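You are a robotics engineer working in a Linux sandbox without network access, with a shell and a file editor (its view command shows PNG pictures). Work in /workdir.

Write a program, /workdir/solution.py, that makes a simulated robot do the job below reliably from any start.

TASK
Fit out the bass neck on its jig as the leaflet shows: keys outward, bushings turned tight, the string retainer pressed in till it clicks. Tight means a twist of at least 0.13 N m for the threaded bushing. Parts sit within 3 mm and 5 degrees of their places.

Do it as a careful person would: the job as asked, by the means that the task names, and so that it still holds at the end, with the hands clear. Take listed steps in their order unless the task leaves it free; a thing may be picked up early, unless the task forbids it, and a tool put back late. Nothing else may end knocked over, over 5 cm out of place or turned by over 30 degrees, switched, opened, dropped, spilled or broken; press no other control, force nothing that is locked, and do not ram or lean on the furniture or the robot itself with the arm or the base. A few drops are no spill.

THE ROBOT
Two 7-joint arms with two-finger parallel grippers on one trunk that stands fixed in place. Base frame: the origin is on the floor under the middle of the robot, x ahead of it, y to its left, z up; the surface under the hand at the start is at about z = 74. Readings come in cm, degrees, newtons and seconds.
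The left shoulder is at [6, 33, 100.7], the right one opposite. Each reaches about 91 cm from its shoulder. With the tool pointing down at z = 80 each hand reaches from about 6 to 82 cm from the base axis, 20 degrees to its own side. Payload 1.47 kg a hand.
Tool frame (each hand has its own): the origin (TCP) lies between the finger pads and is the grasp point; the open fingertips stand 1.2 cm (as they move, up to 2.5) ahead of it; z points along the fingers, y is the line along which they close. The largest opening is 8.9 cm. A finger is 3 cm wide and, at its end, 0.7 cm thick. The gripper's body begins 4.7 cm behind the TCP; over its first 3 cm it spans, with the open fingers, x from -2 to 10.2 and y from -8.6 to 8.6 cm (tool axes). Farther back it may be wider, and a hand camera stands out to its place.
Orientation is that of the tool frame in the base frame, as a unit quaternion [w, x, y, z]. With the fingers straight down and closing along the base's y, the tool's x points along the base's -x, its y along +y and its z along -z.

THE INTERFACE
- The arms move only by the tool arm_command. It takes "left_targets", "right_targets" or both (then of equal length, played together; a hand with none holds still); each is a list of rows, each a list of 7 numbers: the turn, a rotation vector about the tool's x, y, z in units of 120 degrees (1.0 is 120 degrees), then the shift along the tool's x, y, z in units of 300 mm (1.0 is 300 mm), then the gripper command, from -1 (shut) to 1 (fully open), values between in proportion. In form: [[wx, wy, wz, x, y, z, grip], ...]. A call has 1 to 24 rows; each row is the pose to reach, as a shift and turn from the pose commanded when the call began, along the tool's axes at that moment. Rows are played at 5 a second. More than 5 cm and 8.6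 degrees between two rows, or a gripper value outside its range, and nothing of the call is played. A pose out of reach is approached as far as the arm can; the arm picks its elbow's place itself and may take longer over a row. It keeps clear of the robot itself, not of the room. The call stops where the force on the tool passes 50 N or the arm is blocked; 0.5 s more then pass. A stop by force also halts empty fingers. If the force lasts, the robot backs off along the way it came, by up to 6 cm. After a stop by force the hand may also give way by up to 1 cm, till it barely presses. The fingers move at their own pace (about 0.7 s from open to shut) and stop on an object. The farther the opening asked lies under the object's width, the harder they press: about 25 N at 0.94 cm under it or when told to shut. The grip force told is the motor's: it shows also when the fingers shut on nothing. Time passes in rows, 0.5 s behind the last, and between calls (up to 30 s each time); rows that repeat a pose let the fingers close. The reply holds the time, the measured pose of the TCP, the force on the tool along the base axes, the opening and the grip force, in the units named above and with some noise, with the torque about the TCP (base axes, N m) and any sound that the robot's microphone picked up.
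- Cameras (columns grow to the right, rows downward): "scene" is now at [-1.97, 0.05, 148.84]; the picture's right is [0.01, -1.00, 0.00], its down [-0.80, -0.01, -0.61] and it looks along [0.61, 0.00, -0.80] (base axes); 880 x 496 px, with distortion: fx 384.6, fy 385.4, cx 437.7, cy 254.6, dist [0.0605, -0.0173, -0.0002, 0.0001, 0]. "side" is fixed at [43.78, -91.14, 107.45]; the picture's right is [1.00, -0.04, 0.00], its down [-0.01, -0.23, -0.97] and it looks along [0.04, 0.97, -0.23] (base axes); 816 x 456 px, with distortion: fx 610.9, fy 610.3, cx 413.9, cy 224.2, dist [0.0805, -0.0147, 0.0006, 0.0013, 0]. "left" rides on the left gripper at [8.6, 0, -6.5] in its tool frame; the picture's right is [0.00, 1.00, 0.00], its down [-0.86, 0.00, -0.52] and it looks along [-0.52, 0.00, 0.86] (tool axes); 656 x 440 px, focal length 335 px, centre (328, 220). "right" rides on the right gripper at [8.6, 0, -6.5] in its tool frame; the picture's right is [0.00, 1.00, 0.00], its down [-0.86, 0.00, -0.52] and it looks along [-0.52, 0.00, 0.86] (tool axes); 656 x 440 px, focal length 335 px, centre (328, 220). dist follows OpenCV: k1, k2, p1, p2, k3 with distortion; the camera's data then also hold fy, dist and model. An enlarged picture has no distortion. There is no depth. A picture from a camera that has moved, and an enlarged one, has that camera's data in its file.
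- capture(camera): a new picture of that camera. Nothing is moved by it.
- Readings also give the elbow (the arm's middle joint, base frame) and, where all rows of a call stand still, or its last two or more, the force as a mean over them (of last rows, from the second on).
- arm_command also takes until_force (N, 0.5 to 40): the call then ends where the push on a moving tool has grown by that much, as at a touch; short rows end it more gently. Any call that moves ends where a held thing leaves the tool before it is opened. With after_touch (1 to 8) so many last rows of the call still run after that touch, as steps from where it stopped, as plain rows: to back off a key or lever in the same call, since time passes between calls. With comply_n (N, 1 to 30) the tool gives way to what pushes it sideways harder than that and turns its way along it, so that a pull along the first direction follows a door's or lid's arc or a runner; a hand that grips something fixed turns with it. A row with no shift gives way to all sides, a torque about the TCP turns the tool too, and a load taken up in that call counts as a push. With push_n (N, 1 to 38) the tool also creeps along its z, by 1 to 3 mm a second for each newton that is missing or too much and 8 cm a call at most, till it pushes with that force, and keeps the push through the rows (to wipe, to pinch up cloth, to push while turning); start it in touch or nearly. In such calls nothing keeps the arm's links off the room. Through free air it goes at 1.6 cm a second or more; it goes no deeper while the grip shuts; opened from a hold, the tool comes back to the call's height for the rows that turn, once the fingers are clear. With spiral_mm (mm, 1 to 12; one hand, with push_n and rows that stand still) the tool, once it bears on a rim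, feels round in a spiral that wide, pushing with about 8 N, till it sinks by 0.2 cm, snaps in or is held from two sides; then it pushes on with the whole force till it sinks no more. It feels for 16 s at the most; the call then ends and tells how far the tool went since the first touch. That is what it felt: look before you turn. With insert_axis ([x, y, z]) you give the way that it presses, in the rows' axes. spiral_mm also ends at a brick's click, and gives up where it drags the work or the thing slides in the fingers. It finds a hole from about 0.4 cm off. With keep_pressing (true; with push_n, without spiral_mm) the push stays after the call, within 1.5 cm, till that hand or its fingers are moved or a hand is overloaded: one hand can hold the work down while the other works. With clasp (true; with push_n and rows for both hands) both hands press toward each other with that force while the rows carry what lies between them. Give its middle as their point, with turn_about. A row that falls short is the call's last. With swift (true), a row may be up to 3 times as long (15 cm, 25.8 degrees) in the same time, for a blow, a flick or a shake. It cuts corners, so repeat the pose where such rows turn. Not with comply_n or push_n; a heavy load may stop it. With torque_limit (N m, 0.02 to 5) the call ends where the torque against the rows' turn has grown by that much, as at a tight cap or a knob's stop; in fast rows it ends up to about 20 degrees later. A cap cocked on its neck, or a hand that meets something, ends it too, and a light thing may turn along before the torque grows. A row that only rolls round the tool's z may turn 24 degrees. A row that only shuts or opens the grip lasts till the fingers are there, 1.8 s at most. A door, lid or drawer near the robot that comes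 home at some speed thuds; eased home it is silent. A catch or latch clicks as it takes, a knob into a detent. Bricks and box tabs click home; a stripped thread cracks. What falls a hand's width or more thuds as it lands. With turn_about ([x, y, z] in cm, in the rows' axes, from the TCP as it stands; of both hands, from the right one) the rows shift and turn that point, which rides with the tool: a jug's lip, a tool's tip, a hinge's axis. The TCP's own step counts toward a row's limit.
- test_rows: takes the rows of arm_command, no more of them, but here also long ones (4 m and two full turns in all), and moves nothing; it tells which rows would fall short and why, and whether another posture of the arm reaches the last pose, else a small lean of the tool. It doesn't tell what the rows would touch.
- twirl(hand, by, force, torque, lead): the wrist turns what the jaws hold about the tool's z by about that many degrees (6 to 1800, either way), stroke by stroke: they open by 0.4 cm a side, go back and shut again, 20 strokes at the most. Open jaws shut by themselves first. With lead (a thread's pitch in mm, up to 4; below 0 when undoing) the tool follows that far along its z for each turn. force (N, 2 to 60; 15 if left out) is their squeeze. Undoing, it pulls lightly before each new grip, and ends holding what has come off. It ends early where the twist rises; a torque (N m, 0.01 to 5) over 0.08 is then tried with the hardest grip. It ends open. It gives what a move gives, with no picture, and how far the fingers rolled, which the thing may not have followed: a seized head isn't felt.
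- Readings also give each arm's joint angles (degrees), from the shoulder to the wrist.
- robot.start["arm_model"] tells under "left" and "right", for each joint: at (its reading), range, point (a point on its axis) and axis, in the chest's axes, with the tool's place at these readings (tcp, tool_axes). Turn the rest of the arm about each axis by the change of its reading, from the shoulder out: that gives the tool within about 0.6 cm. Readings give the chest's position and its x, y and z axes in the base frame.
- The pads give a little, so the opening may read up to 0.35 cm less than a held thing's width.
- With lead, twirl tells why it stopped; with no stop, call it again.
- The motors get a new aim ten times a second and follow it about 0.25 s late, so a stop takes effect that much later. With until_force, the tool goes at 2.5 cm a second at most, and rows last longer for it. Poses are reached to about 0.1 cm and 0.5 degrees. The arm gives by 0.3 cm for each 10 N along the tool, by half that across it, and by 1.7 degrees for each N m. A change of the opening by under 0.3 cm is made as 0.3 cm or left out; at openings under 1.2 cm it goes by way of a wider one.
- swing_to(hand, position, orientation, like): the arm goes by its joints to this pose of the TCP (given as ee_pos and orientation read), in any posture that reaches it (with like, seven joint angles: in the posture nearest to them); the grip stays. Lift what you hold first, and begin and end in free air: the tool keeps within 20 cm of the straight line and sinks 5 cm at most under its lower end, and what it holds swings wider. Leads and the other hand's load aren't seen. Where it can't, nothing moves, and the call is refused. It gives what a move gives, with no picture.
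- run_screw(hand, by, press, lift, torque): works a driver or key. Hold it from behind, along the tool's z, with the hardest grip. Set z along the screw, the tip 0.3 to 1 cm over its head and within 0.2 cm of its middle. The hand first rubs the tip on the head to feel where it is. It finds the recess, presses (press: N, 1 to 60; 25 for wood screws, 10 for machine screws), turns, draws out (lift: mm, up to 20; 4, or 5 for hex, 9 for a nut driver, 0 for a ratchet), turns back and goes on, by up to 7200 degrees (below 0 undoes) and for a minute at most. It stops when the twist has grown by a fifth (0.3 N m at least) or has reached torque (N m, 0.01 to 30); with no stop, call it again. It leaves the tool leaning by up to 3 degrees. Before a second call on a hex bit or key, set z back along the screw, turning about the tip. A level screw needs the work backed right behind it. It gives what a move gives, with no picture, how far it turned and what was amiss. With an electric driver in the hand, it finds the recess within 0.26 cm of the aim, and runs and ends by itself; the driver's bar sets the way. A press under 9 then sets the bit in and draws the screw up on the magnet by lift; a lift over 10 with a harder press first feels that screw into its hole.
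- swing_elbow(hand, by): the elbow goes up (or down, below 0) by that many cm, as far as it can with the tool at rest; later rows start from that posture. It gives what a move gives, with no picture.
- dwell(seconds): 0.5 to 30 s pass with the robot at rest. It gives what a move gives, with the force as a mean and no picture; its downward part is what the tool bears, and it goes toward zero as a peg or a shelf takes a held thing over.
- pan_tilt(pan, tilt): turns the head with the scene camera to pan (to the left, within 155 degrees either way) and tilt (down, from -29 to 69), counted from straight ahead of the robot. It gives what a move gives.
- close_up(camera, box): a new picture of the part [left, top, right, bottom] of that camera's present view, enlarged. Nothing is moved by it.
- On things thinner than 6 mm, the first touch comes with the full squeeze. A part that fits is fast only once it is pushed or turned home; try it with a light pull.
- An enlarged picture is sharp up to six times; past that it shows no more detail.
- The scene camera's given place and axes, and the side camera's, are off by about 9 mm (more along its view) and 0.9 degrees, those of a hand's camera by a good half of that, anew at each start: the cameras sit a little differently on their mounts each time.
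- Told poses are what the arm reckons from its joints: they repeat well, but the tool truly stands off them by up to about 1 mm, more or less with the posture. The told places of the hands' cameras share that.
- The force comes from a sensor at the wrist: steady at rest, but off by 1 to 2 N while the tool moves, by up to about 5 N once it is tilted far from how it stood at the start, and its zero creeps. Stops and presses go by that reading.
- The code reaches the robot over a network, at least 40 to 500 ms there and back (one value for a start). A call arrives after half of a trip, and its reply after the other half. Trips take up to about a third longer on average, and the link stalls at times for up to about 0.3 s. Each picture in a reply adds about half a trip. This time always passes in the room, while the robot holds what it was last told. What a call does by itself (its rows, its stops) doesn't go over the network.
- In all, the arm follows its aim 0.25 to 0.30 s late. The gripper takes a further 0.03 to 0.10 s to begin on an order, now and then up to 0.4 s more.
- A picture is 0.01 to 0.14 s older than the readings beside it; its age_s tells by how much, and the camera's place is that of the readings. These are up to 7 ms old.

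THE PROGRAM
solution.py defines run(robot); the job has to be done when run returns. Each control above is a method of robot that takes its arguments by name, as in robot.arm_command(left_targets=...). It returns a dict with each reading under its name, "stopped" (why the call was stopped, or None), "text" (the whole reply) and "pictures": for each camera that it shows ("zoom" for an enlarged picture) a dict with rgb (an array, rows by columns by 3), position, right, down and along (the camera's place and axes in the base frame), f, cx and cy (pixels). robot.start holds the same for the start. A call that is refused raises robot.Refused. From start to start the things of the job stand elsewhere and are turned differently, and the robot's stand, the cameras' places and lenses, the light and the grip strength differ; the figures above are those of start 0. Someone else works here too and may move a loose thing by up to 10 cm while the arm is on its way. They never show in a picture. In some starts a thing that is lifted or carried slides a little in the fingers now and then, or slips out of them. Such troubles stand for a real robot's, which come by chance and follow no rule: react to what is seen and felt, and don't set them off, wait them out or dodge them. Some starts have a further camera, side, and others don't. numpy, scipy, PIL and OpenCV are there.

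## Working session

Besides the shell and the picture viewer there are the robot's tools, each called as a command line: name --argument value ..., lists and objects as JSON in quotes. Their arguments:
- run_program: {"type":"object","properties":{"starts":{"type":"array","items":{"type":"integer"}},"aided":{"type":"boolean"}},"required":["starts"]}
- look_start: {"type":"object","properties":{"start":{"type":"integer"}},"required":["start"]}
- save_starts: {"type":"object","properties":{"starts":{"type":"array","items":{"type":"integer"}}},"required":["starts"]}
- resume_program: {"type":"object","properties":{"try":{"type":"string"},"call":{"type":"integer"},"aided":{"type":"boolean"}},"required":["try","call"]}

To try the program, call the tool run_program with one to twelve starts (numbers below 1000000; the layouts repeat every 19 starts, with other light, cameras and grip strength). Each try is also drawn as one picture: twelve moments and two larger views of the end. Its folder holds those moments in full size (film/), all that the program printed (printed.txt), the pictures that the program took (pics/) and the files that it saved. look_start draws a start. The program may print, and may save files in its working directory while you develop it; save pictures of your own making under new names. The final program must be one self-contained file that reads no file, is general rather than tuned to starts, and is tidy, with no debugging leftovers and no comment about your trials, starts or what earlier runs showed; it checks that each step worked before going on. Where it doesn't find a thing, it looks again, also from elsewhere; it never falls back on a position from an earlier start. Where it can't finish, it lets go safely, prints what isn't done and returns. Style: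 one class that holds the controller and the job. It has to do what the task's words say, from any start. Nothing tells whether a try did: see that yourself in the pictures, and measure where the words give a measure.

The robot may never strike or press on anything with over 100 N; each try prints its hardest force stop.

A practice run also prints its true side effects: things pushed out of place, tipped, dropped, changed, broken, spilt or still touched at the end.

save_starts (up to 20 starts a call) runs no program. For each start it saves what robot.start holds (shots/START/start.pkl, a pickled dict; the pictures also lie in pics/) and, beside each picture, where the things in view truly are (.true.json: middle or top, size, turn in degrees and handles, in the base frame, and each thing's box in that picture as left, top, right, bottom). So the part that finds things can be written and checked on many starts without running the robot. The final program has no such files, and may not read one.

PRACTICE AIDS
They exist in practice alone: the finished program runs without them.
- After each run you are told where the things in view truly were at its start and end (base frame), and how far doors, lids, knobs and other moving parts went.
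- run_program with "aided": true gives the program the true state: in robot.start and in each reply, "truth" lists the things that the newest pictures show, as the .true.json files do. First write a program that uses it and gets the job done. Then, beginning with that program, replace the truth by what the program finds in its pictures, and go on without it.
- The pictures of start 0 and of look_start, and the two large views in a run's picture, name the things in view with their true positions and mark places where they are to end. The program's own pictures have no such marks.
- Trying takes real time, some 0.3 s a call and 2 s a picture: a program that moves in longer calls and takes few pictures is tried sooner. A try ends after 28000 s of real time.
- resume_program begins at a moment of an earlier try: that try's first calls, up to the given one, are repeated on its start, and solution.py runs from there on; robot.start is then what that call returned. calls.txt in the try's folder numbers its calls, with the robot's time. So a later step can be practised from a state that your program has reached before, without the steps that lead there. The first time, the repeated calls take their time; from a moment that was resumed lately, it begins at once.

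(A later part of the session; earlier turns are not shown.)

run_program --starts '[3,5,9,4,13,16]' --aided true

```text
start 3: the program ran to its end; ended at 909 s after 393 calls; force stops 0; side effects: none; picture: runs/023_start3/film.png
truly, at the start (base frame, cm): machine head middle [55.3, 0.5, 76.4], turned -168.0 degrees; machine head middle [51.8, 12.9, 76.4], turned -158.0 degrees; machine head middle [55.1, 27.9, 76.4], turned -173.0 degrees; machine head middle [47.6, -11.4, 76.4], turned 22.0 degrees; bass neck middle [74.4, -9.9, 75.0], turned -86.0 degrees; bone nut middle [46.9, 19.2, 74.6], turned -6.0 degrees; threaded bushing middle [61.7, -38.9, 74.8], turned 164.0 degrees; threaded bushing middle [53.4, -11.0, 74.8], turned 10.0 degrees; threaded bushing middle [45.9, 6.9, 74.8], turned -126.0 degrees; threaded bushing middle [53.8, -25.0, 74.8], turned 168.0 degrees; string retainer middle [42.8, -24.7, 74.8], turned -176.0 degrees; bushing board middle [48.3, -27.5, 74.9], turned -90.0 degrees; burnt valve middle [50.8, 49.0, 79.2], turned -90.0 degrees; power lead middle [52.5, -51.2, 74.2]
truly, at the end (base frame, cm): machine head middle [56.7, 8.5, 77.6], turned -90.0 degrees; machine head middle [56.7, 13.5, 77.6], turned -90.0 degrees; machine head middle [65.9, 13.5, 77.6], turned 90.0 degrees; machine head middle [65.9, 8.5, 77.6], turned 90.0 degrees; bass neck middle [61.3, -7.3, 77.6], turned -90.0 degrees; bone nut middle [46.9, 19.2, 74.6], turned -6.0 degrees; threaded bushing middle [61.7, -38.9, 74.8], turned 164.0 degrees; threaded bushing middle [63.8, 13.5, 78.6], turned 30.0 degrees; threaded bushing middle [58.8, 13.5, 78.6], turned -90.0 degrees; threaded bushing middle [58.8, 8.5, 78.6], turned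 -90.0 degrees; string retainer middle [42.8, -24.7, 74.8], turned -176.0 degrees; burnt valve middle [50.8, 49.0, 79.2], turned -90.0 degrees; valve holder middle [50.8, 49.0, 74.9], turned -90.0 degrees; power lead middle [52.5, -51.2, 74.2]; bushing board middle [48.3, -27.5, 74.9], turned -90.0 degrees; patch lead middle [52.3, -59.7, 74.3]
real 1058s head 4: the head is not properly in the fingers|neck: the neck is not properly in the fingers|neck: a head is out of its seat|bushing 3: the bushing is not properly in the fingers|The neck is fitted out.

start 5: the program ran to its end; ended at 1103 s after 400 calls; force stops 0; side effects: none; picture: runs/023_start5/film.png
truly, at the start (base frame, cm): machine head middle [50.3, -6.4, 76.4], turned 18.0 degrees; machine head middle [41.4, 14.9, 76.4], turned 116.0 degrees; machine head middle [63.1, -4.6, 76.4], turned 156.0 degrees; machine head middle [48.7, 7.3, 76.4], turned -71.0 degrees; bass neck middle [74.6, 8.4, 75.0], turned 96.0 degrees; bone nut middle [40.2, 5.5, 74.6], turned -152.0 degrees; threaded bushing middle [38.3, -6.3, 74.8], turned -3.0 degrees; threaded bushing middle [63.7, -24.2, 74.8], turned -96.0 degrees; threaded bushing middle [38.2, -31.6, 74.8], turned 101.0 degrees; threaded bushing middle [58.2, -33.3, 74.8], turned 30.0 degrees; string retainer middle [36.9, -17.7, 74.8], turned 126.0 degrees; bushing board middle [43.3, -22.5, 74.9], turned -90.0 degrees; power lead middle [47.5, -46.2, 74.2]; power plug middle [58.7, -44.1, 74.5], turned 90.0 degrees; power plug middle [58.7, -48.3, 74.5], turned 90.0 degrees; patch lead middle [47.3, -54.7, 74.3]
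truly, at the end (base frame, cm): machine head middle [51.7, 13.5, 77.6], turned -90.0 degrees; machine head middle [60.9, 18.5, 77.6], turned 90.0 degrees; machine head middle [60.9, 13.5, 77.6], turned 90.0 degrees; machine head middle [51.7, 18.7, 77.5], turned -100.0 degrees; bass neck middle [69.7, -2.3, 75.0], turned -90.0 degrees; bone nut middle [40.2, 5.5, 74.6], turned -152.0 degrees; threaded bushing middle [38.3, -6.3, 74.8], turned -3.0 degrees; threaded bushing middle [63.7, -24.2, 74.8], turned -96.0 degrees; threaded bushing middle [38.2, -31.6, 74.8], turned 101.0 degrees; threaded bushing middle [58.2, -33.3, 74.8], turned 30.0 degrees; string retainer middle [36.9, -17.7, 74.8], turned 126.0 degrees; burnt valve middle [45.8, 54.0, 79.2], turned -90.0 degrees; power lead middle [47.5, -46.2, 74.2]; valve holder middle [45.8, 54.0, 74.9], turned -90.0 degrees; patch lead middle [47.3, -54.7, 74.3]; power lead middle [47.5, -63.4, 74.2]
real 1874s neck: the neck is not properly in the fingers|neck: a head is out of its seat|head 1: neither hand can get at the head|head 1: no head was found|head 1: neither hand can get at the head|head 1: no head was found|Not done: head 1, neck, bushing 1, bushing 2, bushing 3

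start 9: the program ran to its end; ended at 725 s after 331 calls; force stops 0; side effects: none; picture: runs/023_start9/film.png
truly, at the start (base frame, cm): machine head middle [40.6, 21.0, 76.4], turned 91.0 degrees; machine head middle [35.3, 31.8, 76.4], turned -71.0 degrees; machine head middle [35.6, 2.1, 76.4], turned -2.0 degrees; machine head middle [41.6, 14.3, 76.4], turned -99.0 degrees; bass neck middle [67.2, 0.2, 75.0], turned -90.0 degrees; bone nut middle [45.3, -20.2, 74.6], turned 21.0 degrees; threaded bushing middle [43.8, -5.3, 74.8], turned 49.0 degrees; threaded bushing middle [58.7, -36.2, 74.8], turned -169.0 degrees; threaded bushing middle [57.5, -16.6, 74.8], turned -36.0 degrees; threaded bushing middle [35.5, -6.1, 74.8], turned -49.0 degrees; string retainer middle [41.9, -10.9, 74.8], turned -90.0 degrees; bushing board middle [38.3, -27.5, 74.9], turned -90.0 degrees; power plug middle [53.7, -49.1, 74.5], turned 90.0 degrees; power lead middle [42.5, -51.2, 74.2]
truly, at the end (base frame, cm): machine head middle [55.9, 13.5, 77.6], turned 90.0 degrees; machine head middle [55.9, 8.5, 77.6], turned 91.0 degrees; machine head middle [46.7, 8.5, 77.6], turned -90.0 degrees; machine head middle [46.7, 13.5, 77.6], turned -90.0 degrees; bass neck middle [51.3, -7.3, 77.6], turned -90.0 degrees; bone nut middle [45.3, -20.2, 74.6], turned 21.0 degrees; threaded bushing middle [48.8, 13.5, 78.6], turned 90.0 degrees; threaded bushing middle [58.7, -36.2, 74.8], turned -169.0 degrees; threaded bushing middle [44.8, 6.5, 75.0], turned 161.0 degrees; threaded bushing middle [53.8, 13.5, 78.6], turned -30.0 degrees; string retainer middle [41.9, -10.9, 74.8], turned -90.0 degrees; burnt valve middle [40.8, 49.0, 79.2], turned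 -90.0 degrees; valve holder middle [40.8, 49.0, 74.9], turned -90.0 degrees; power lead middle [42.5, -51.2, 74.2]; patch lead middle [42.3, -59.7, 74.3]; bushing board middle [38.3, -27.5, 74.9], turned -90.0 degrees
real 923s neck: the neck is not properly in the fingers|bushing 3: the bushing is not properly in the fingers|bushing 3: neither hand can get at the bushing|bushing 3: neither hand can get at the bushing|bushing 3: neither hand can get at the bushing|Not done: bushing 3

start 4: the program ran to its end; ended at 1038 s after 440 calls; force stops 0; side effects: none; picture: runs/023_start4/film.png
truly, at the start (base frame, cm): machine head middle [45.0, 18.5, 76.4], turned 161.0 degrees; machine head middle [59.6, 24.8, 76.4], turned -148.0 degrees; machine head middle [52.4, -2.2, 76.4], turned -95.0 degrees; machine head middle [43.2, -16.5, 76.4], turned -178.0 degrees; bass neck middle [77.1, -2.1, 75.0], turned -96.0 degrees; bone nut middle [67.8, -1.3, 74.6], turned -17.0 degrees; threaded bushing middle [51.8, -10.0, 74.8], turned 148.0 degrees; threaded bushing middle [43.4, -37.1, 74.8], turned 152.0 degrees; threaded bushing middle [45.6, -2.1, 74.8], turned 36.0 degrees; threaded bushing middle [66.4, -11.1, 74.8], turned 128.0 degrees; string retainer middle [46.0, -7.7, 74.8], turned -157.0 degrees; bushing board middle [48.3, -27.5, 74.9], turned -90.0 degrees; burnt valve middle [50.8, 49.0, 79.2], turned -90.0 degrees; valve holder middle [50.8, 49.0, 74.9], turned -90.0 degrees
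truly, at the end (base frame, cm): machine head middle [65.9, 13.5, 77.6], turned 90.0 degrees; machine head middle [56.7, 13.5, 77.6], turned -90.0 degrees; machine head middle [56.7, 8.5, 77.6], turned -90.0 degrees; machine head middle [65.9, 8.5, 77.6], turned 90.0 degrees; bass neck middle [61.3, -7.2, 77.6], turned -90.0 degrees; bone nut middle [67.8, -1.3, 74.6], turned -17.0 degrees; threaded bushing middle [58.8, 8.5, 78.6], turned 150.0 degrees; threaded bushing middle [43.4, -37.1, 74.8], turned 152.0 degrees; threaded bushing middle [58.8, 13.5, 78.6], turned 30.0 degrees; threaded bushing middle [63.8, 13.5, 78.6], turned -150.0 degrees; string retainer middle [46.0, -7.7, 74.8], turned -157.0 degrees; burnt valve middle [50.8, 49.0, 79.2], turned -90.0 degrees; valve holder middle [50.8, 49.0, 74.9], turned -90.0 degrees; power lead middle [52.5, -51.2, 74.2]; bushing board middle [48.3, -27.5, 74.9], turned -90.0 degrees; patch lead middle [52.3, -59.7, 74.3]
real 1515s head 2: the head is not properly in the fingers|neck: the neck is not properly in the fingers|neck: a head is out of its seat|bushing 1: the bushing is not properly in the fingers|The neck is fitted out.

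start 13: the program ran to its end; ended at 466 s after 185 calls; force stops 0; side effects: none; picture: runs/023_start13/film.png
truly, at the start (base frame, cm): machine head middle [52.5, 47.1, 76.4], turned -61.0 degrees; machine head middle [47.5, 21.4, 76.4], turned -115.0 degrees; machine head middle [54.1, 3.8, 76.4], turned -88.0 degrees; machine head middle [72.5, -4.0, 76.4], turned 175.0 degrees; bass neck middle [74.3, 26.0, 75.0], turned -93.0 degrees; bone nut middle [60.2, 38.2, 74.6], turned 61.0 degrees; threaded bushing middle [43.8, -19.2, 74.8], turned 93.0 degrees; threaded bushing middle [54.1, -15.5, 74.8], turned 158.0 degrees; threaded bushing middle [47.5, 13.0, 74.8], turned 14.0 degrees; threaded bushing middle [64.8, -19.6, 74.8], turned -168.0 degrees; string retainer middle [55.0, -22.7, 74.8], turned -106.0 degrees; bushing board middle [48.3, -12.5, 74.9], turned -90.0 degrees; power lead middle [52.5, -36.2, 74.2]; power plug middle [63.7, -34.1, 74.5], turned 90.0 degrees; patch lead middle [52.3, -44.7, 74.3]; power plug middle [63.7, -38.3, 74.5], turned 90.0 degrees
truly, at the end (base frame, cm): machine head middle [67.2, 36.3, 75.1], turned -111.0 degrees; machine head middle [56.7, 28.5, 77.6], turned -90.0 degrees; machine head middle [54.1, 3.8, 76.4], turned -88.0 degrees; machine head middle [72.5, -4.0, 76.4], turned 175.0 degrees; bass neck middle [74.3, 26.0, 75.0], turned -93.0 degrees; bone nut middle [60.2, 38.2, 74.6], turned 61.0 degrees; threaded bushing middle [43.8, -19.2, 74.8], turned 93.0 degrees; threaded bushing middle [54.1, -15.5, 74.8], turned 158.0 degrees; threaded bushing middle [47.5, 13.0, 74.8], turned 14.0 degrees; threaded bushing middle [64.8, -19.6, 74.8], turned -168.0 degrees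; string retainer middle [55.0, -22.7, 74.8], turned -106.0 degrees; patch lead middle [52.3, -44.7, 74.3]; burnt valve middle [50.8, 64.0, 79.2], turned -90.0 degrees; power lead middle [52.5, -53.4, 74.2]; power lead middle [52.5, -36.2, 74.2]; valve holder middle [50.8, 64.0, 74.9], turned -90.0 degrees
real 1197s head 2: the head is not properly in the fingers|head 2: the fingers met something over the head|head 2: the head is not properly in the fingers|head 2: neither hand can get at the head|Not done: head 2, head 3, head 4, neck, bushing 1, bushing 2, bushing 3

start 16: the program ran to its end; ended at 759 s after 274 calls; force stops 0; side effects: none; picture: runs/023_start16/film.png
truly, at the start (base frame, cm): machine head middle [48.4, 30.3, 76.4], turned -43.0 degrees; machine head middle [47.4, 7.3, 76.4], turned -15.0 degrees; machine head middle [41.2, -4.8, 76.4], turned -12.0 degrees; machine head middle [39.7, 3.1, 76.4], turned 70.0 degrees; bass neck middle [71.3, -3.0, 75.0], turned -94.0 degrees; bone nut middle [62.3, -33.9, 74.6], turned 73.0 degrees; threaded bushing middle [43.3, -12.5, 74.8], turned 116.0 degrees; threaded bushing middle [47.6, -13.1, 74.8], turned 105.0 degrees; threaded bushing middle [48.5, -0.1, 74.8], turned 19.0 degrees; threaded bushing middle [52.1, -40.3, 74.8], turned -109.0 degrees; string retainer middle [49.8, -34.6, 74.8], turned 56.0 degrees; bushing board middle [43.3, -27.5, 74.9], turned -90.0 degrees; power plug middle [58.7, -49.1, 74.5], turned 90.0 degrees; power plug middle [58.7, -53.3, 74.5], turned 90.0 degrees; power lead middle [47.5, -51.2, 74.2]; patch plug middle [59.4, -57.7, 74.6], turned 90.0 degrees
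truly, at the end (base frame, cm): machine head middle [60.9, 13.5, 77.6], turned 90.0 degrees; machine head middle [51.7, 13.5, 77.6], turned -90.0 degrees; machine head middle [51.8, 8.5, 77.7], turned -90.0 degrees; machine head middle [49.4, 10.7, 77.3], turned 112.0 degrees; bass neck middle [71.3, -3.0, 75.0], turned -94.0 degrees; bone nut middle [62.3, -33.9, 74.6], turned 73.0 degrees; threaded bushing middle [43.3, -12.5, 74.8], turned 116.0 degrees; threaded bushing middle [47.6, -13.1, 74.8], turned 105.0 degrees; threaded bushing middle [48.5, -0.1, 74.8], turned 19.0 degrees; threaded bushing middle [52.1, -40.3, 74.8], turned -109.0 degrees; string retainer middle [49.8, -34.6, 74.8], turned 56.0 degrees; burnt valve middle [45.8, 49.0, 79.2], turned -90.0 degrees; valve holder middle [45.8, 49.0, 74.9], turned -90.0 degrees; power lead middle [47.5, -51.2, 74.2]; bushing board middle [43.3, -27.5, 74.9], turned -90.0 degrees; patch lead middle [47.3, -59.8, 74.3]
real 1410s head 2: the head is not properly in the fingers|head 4: the head is not where it was seen|head 4: the head is not where it was seen|head 4: the head is not where it was seen|head 4: neither hand can get at the head|Not done: head 4, neck, bushing 1, bushing 2, bushing 3
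```

```bash
cd /workdir && cat build.sh && wc -l src/*.py && ls dev && ls runs | tail -12
```

```text
#!/bin/sh
# build.sh [dev files]: solution.py = src/*.py + the dev files given
cd /workdir; cat src/*.py "$@" > solution.py; cat src/*.py > lib.py; python3 -c "import solution"
   99 src/a_geometry.py
  192 src/b_shapes.py
  275 src/c_vision.py
   86 src/c_zgrasps.py
  196 src/d_motion.py
  112 src/e_finding.py
  332 src/f_handling.py
  150 src/g_job.py
 1442 total
cal.py
cal2.py
chk.py
collect.py
colour_unused.py
data.py
det.py
det2.py
dimfit.py
e.py
edit.py
fake.py
headfit.py
headfit2.py
headviews.pkl
log.py
ov.py
s1.py
t1.py
t10.py
t11.py
t12.py
t13.py
t14.py
t15.py
t16.py
t17.py
t18.py
t19.py
t2.py
t20.py
t21.py
t3.py
t4.py
t5.py
t6.py
t7.py
t8.py
t9.py
t_any.py
t_b.py
t_bias.py
t_drag.py
t_drag2.py
t_drag3.py
t_fing.py
t_inspect.py
t_open.py
t_reach.py
t_rec.py
x1.py
x_drag.py
x_drop.py
x_sweep.py
022_start0
022_start14
022_start18
022_start3
022_start5
022_start9
023_start13
023_start16
023_start3
023_start4
023_start5
023_start9
```

```bash
cd /workdir && cat src/a_geometry.py src/b_shapes.py
```

```text
"""Fit out a bass neck on its jig: machine heads, neck, bushings, nut and string retainer.

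Lengths are in cm, angles in degrees, and poses are 4 x 4 matrices. Every part has a small edge
model. The hand cameras are calibrated on the jig, parts are found by matching their models to
the pictures, and each part is measured again in the fingers before it is put in.
"""
from collections import Counter
from contextlib import suppress
from functools import partial
from itertools import islice, product
from types import SimpleNamespace

import cv2
import numpy as np
from numpy.linalg import inv, norm
from scipy import fft
from scipy.optimize import least_squares
from scipy.spatial import ConvexHull, KDTree
from scipy.spatial.transform import Rotation

TABLE = 74.0
HANDS = ("left", "right")
SIDE = {"left": 1, "right": -1}
OTHER = {"left": "right", "right": "left"}
SHOULDER = {hand: np.array([6, 33 * SIDE[hand], 100.7]) for hand in HANDS}
KEEP_OFF = 10.0  # the least level distance of a wrist or hand camera from the other shoulder
WIDE_OPEN = 8.88
TRIES = 10  # how often a step is begun before it is given up
FREE_AIR = 14.0  # the TCP's height over the table at which the fingers clear all the work
TWIST = 0.19  # the twist in N m at which a bushing counts as tight, with a margin over the 0.13 asked for
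SWAY = 0.08  # how far the tool may truly stand off its told place
GIVE = 0.03  # how far the arm gives along the tool for each newton


# ---------------------------------------------------------------------------------- poses

def pose(x=0.0, y=0.0, z=0.0, yaw=0.0, pitch=0.0, roll=0.0):
    result = np.eye(4)
    result[:3, :3] = Rotation.from_euler("ZYX", [yaw, pitch, roll], degrees=True).as_matrix()
    result[:3, 3] = x, y, z
    return result


def step(vector):
    """The pose given by a shift and a rotation vector."""
    result = np.eye(4)
    result[:3, :3] = cv2.Rodrigues(np.radians(np.asarray(vector[3:], float)))[0]
    result[:3, 3] = vector[:3]
    return result


def between(a, b):
    """The shift and rotation vector that lead from pose a to pose b, in the axes of a."""
    change = inv(a) @ b
    return np.r_[change[:3, 3], Rotation.from_matrix(change[:3, :3]).as_rotvec(degrees=True)]


def apply(frame, points):
    return np.asarray(points, float) @ frame[:3, :3].T + frame[:3, 3]


def moved(frame, x=0.0, y=0.0, z=0.0):
    """The pose shifted along the base axes."""
    result = frame.copy()
    result[:3, 3] += x, y, z
    return result


def at_height(frame, z):
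    return moved(frame, z=z - frame[2, 3])


def downward(x, y, z, yaw):
    """A tool pose with the fingers down; at yaw 0 the camera is on the robot's side."""
    return pose(x, y, z, yaw, pitch=180)


def yaw_of(frame):
    return np.degrees(np.arctan2(-frame[0, 1], frame[1, 1]))


def tilt_of(frame):
    """How far a thing's z is off the vertical."""
    return angle(frame[:3, 2], [0, 0, 1])


def wrap(angle, period=360):
    return (angle + period / 2) % period - period / 2


def angle(a, b):
    return np.degrees(np.arccos(np.clip(np.dot(a, b) / norm(a) / norm(b), -1, 1)))


def apart(a, b):
    """The level distance of two poses."""
    return norm(a[:2, 3] - b[:2, 3])


# --------------------------------------------------------------------------------- shapes

def circle(radius, x=0.0, y=0.0, count=24):
    turn = np.arange(count) * 2 * np.pi / count
    return np.c_[x + radius * np.sin(turn), y + radius * np.cos(turn)]


def hexagon(across_flats):
    return circle(across_flats / np.sqrt(3), count=6)


def rectangle(length, width, x=0.0, y=0.0):
    return np.array([[-1, -1], [1, -1], [1, 1], [-1, 1]]) * [length / 2, width / 2] + [x, y]


def level(outline, *heights):
    """The corners of an outline at each of the heights."""
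    return np.vstack([np.c_[outline, np.full(len(outline), z)] for z in heights])


def make_shape(solids, loops=(), lines=(), spacing=0.25, creases=True):
    """Sample the edges of convex solids, and of loops and lines drawn on their top faces."""
    edges = []
    for corners in solids:
        hull = ConvexHull(corners)
        for face, neighbours in enumerate(hull.neighbors):
            for corner, other in enumerate(neighbours):
                normals = hull.equations[[face, other], :3]
                if face < other and angle(*normals) > 2:
                    edges.append((*corners[np.delete(hull.simplices[face], corner)], *normals))
    up = np.array([0.0, 0.0, 1.0])
    for loop in loops:
        edges += [(a, b, up, up) for a, b in zip(loop, np.roll(loop, -1, axis=0))]
    for line in lines:
        edges += [(a, b, up, up) for a, b in zip(line[:-1], line[1:])]
    samples = []
    for a, b, first, second in edges:
        a, b = np.array(a, float), np.array(b, float)
        count = int(np.ceil(norm(b - a) / spacing))
        crisp = creases and not 1 < angle(first, second) < 35
        samples += [(*(a + (b - a) * (i + 0.5) / count), *(b - a) / norm(b - a), *first, *second,
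                     crisp, norm(b - a) / count) for i in range(count)]
    samples = np.array(samples)
    planes = [np.unique(ConvexHull(corners).equations.round(4), axis=0) for corners in solids]
    return SimpleNamespace(points=samples[:, 0:3], tangents=samples[:, 3:6], planes=planes,
                           normals=samples[:, 6:12].reshape(-1, 2, 3), crisp=samples[:, 12] > 0,
                           lengths=samples[:, 13], solids=solids, corners=np.vstack(solids))


# The jig and the neck have their origin amid the four pockets or holes, with x toward the heel.
POSTS = [(-2.5, -2.5), (-2.5, 2.5), (2.5, -2.5), (2.5, 2.5)]
PLATE_TOP, POCKET_FLOOR = 1.7, 1.2
BODY_TOP, POST_TOP, BARREL = 1.4, 4.88, 0.79
HEADSTOCK_TOP, SLOT_FLOOR, FRETBOARD_TOP = 1.41, 1.48, 2.12
NECK_SEAT = POCKET_FLOOR + BODY_TOP
RETAINER_HOLE, NUT_SLOT, NECK_BALANCE, CRADLE = 4.91, 7.22, 17.3, 39.0


def jig_shape():
    solids = [level(rectangle(11.97, 9.18), 0, PLATE_TOP), level(rectangle(37.2, 7.54, 24.4), 0, 1.2),
              level(rectangle(3.96, 6.3, CRADLE), 1.2, NECK_SEAT),
              *(level(rectangle(3.96, 0.7, CRADLE, y), 1.2, 3.45) for y in (-3.43, 3.43))]
    pockets = [level(rectangle(3.08, 2.48, x, y), PLATE_TOP) for x, y in POSTS]
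    screws = [level(circle(0.33, x, y, 12), 1.3) for x in (7.9, 42.02) for y in (-2.78, 2.78)]
    return make_shape(solids, pockets + screws, spacing=0.4)


def neck_shape():
    frets = 7.58 + 53.32 * (1 - 2 ** (-np.arange(19) / 12))
    fretboard = np.array([(7.56, -2.19), (43, -2.74), (43, 2.74), (7.56, 2.19)])
    half = np.array([(-6.4, 2.4), (-6.35, 2.8), (-6.05, 3.22), (-4.6, 4.06), (-3.7, 4.31), (3.6, 4.08),
                     (4.4, 3.86), (5, 3.38), (6, 2.3)])
    solids = [level(np.r_[half, half * [1, -1]], 0, 1.38), level(fretboard, 1.45, FRETBOARD_TOP),
              level(rectangle(0.54, 4.38, 6.62), 1.45, FRETBOARD_TOP)]
    holes = [level(circle(0.74, x, y, 20), HEADSTOCK_TOP) for x, y in POSTS]
    holes.append(level(circle(0.21, RETAINER_HOLE, 0, 10), HEADSTOCK_TOP))
    dots = [level(circle(0.325, frets[n - 1:n + 1].mean(), y, 10), FRETBOARD_TOP)
            for n, y in ((3, 0), (5, 0), (7, 0), (9, 0), (12, -0.9), (12, 0.9), (15, 0), (17, 0))]
    wires = [[(x + side, -1.9, 2.17), (x + side, 1.9, 2.17)] for x in frets[1:] for side in (-0.105, 0.105)]
    return make_shape(solids, holes + dots, wires, spacing=0.5)


def head_shape():
    """A machine head: origin under the post, key along -y."""
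    turn = np.arange(28) * 2 * np.pi / 28
    radius = 1.207 - 0.065 * np.cos(2 * turn) - 0.064 * np.cos(3 * turn)
    face, rim = (np.c_[r * np.sin(turn), -4.189 - r * np.cos(turn)] for r in (radius, radius + 0.167))
    body = np.r_[level(rectangle(2.98, 2.39), 0.15), level(rectangle(2.93, 2.35), 1.37)]
    cap = np.r_[level(circle(0.453), 4.758), level(circle(0.358), POST_TOP)]
    shaft = level(circle(0.298, 0, 0.975, 16), -3.3, -1.0)[:, [0, 2, 1]]
    key = np.r_[level(face, 0.72, 1.226), level(rim, 0.97, 1.032)]
    slot = [[(x, -0.3, POST_TOP), (x, 0.3, POST_TOP)] for x in (-0.06, 0.06)]
    return make_shape([body, level(circle(0.673), 1.0, 1.8), level(circle(0.45), 1.0, 4.76), cap, shaft, key],
                      lines=slot)


def bushing_shape():
    """A bushing: origin under the barrel, two flats facing x."""
    return make_shape([level(circle(0.652), 0, BARREL), level(circle(1.064), BARREL, 0.911),
                       np.r_[level(hexagon(1.716), 0.911, 1.495), level(hexagon(1.58), 1.6)]],
                      [level(hexagon(0.851), 1.6)], spacing=0.2)


def nut_shape():
    marks = [[(-0.25, y + side, 1.2), (0.25, y + side, 1.2)]
             for y in (-1.65, -0.55, 0.55, 1.65) for side in (-0.13, 0.13)]
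    return make_shape([level(rectangle(0.6, 4.4), 0, 1.2)], lines=marks, spacing=0.2)


def retainer_shape():
    """The string retainer: origin in the middle of its head, pin along -z."""
    return make_shape([np.r_[level(circle(0.8), -0.35, 0.3), level(circle(0.7), -0.4, 0.4)],
                       level(circle(0.5), -0.7, -0.4),
                       np.r_[level(circle(0.2, count=12), -1.5, -0.7), level(circle(0.12, count=12), -1.6)]],
                      spacing=0.12, creases=False)


SHAPES = {"jig": jig_shape(), "neck": neck_shape(), "head": head_shape(), "bushing": bushing_shape(),
          "nut": nut_shape(), "retainer": retainer_shape(),
          "board": make_shape([level(rectangle(21, 4), 0, 0.8)], spacing=0.5)}
WORK_AREA = np.array([(-29, -20.5, 0), (51, 25, 0)])  # the bench round the jig, in the jig's axes


def settled(kind, frame):
    """The pose raised or lowered so that the thing lies on the table."""
    lowest = apply(frame, SHAPES[kind].corners)[:, 2].min() if tilt_of(frame) > 1 else frame[2, 3]
    return moved(frame, z=TABLE - lowest)


def loose_kind(kind, count, least, turn, symmetry, span, usual=((0, 0),), fallen=(), tint=None):
    """What the search needs to know of a kind of thing.

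    These are: how many there are, the least score of a match, the step of the turns to try, the
    turn that leaves it looking the same, the height of a close picture, the (pitch, roll) of the
    ways that it lies as a rule and after a fall, and the mix of log colours that marks it out.
    """
    usual, fallen = ([settled(kind, pose(pitch=pitch, roll=roll)) for pitch, roll in ways] for ways in (usual, fallen))
    return SimpleNamespace(count=count, least=least, turn=turn, symmetry=symmetry, span=span, usual=usual,
                           restings=usual + fallen, tint=tint)


LOOSE = {"neck": loose_kind("neck", 1, 0.45, 3, 360, 20),
         "board": loose_kind("board", 1, 0.7, 3, 180, 20),
         "head": loose_kind("head", 4, 0.4, 5, 360, 12,
                            fallen=[(90, 0), (-90, 0), (106, 0), (-106, 0), (0, -90), (0, -102), (0, 140)]),
         "bushing": loose_kind("bushing", 4, 0.4, 10, 60, 5, fallen=[(110, 0), (180, 0), (63, 0)], tint=(0.7, 0.3, -1)),
         "nut": loose_kind("nut", 1, 0.36, 5, 180, 6, fallen=[(90, 0), (180, 0)], tint=(0, 0, 1)),
         "retainer": loose_kind("retainer", 1, 0.33, 10, 10, 5, [(90, 0), (180, 0), (62, 0)], tint=(0, -1.3, 0))}
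LEVELS = (0, 1.4, 4.3)  # the heights of the table, the jig and the fitted neck


def points_of(thing):
    return apply(thing.pose, SHAPES[thing.kind].points)


def off_table(kind, frame):
    """How far the thing's lowest point is over the table; zero where it rests on the table."""
    gap = frame[2, 3] - settled(kind, frame)[2, 3]
    return gap if gap > 0.3 else 0.0


def head_seat(x, y):
    return pose(x, y, POCKET_FLOOR, 0 if y < 0 else 180)


def seated_heads(jig):
    """Points on the four machine heads as they are to sit in the jig."""
    return np.vstack([apply(jig @ head_seat(x, y), SHAPES["head"].points) for x, y in POSTS])


CAMERA_MOUNT = pose(8.63, 0, -6.48, pitch=-31.15) @ pose(yaw=90)


def tip_ahead(opening):
    """How far the fingertips stand ahead of the TCP."""
    return np.interp(opening, [0, 1.07, 2.2, 3.6, 5.28, 7.08, 8.87], [2.45, 2.5, 2.48, 2.39, 2.2, 1.79, 1.2])


def hand_boxes(opening):
    """The hand as boxes (low corner, high corner) in the tool frame, the fingers first."""
    tip, inner = tip_ahead(opening), opening / 2
    boxes = []
    for half, thickness, near, far in ((1.5, 0.75, 0, 3.5), (0.9, 1.4, 0.75, 3.5), (1.5, 3, 3.5, 5), (1.5, 4.2, 5, 8)):
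        boxes += [[(-half, inner, tip - far), (half, inner + thickness, tip - near)],
                  [(-half, -inner - thickness, tip - far), (half, -inner, tip - near)]]
    return np.array(boxes + [[(-2, -5, -12), (10.5, 5, -4.7)]])


def box_planes(low, high):
    return np.c_[np.r_[np.eye(3), -np.eye(3)], np.r_[-np.asarray(high), low]]
```

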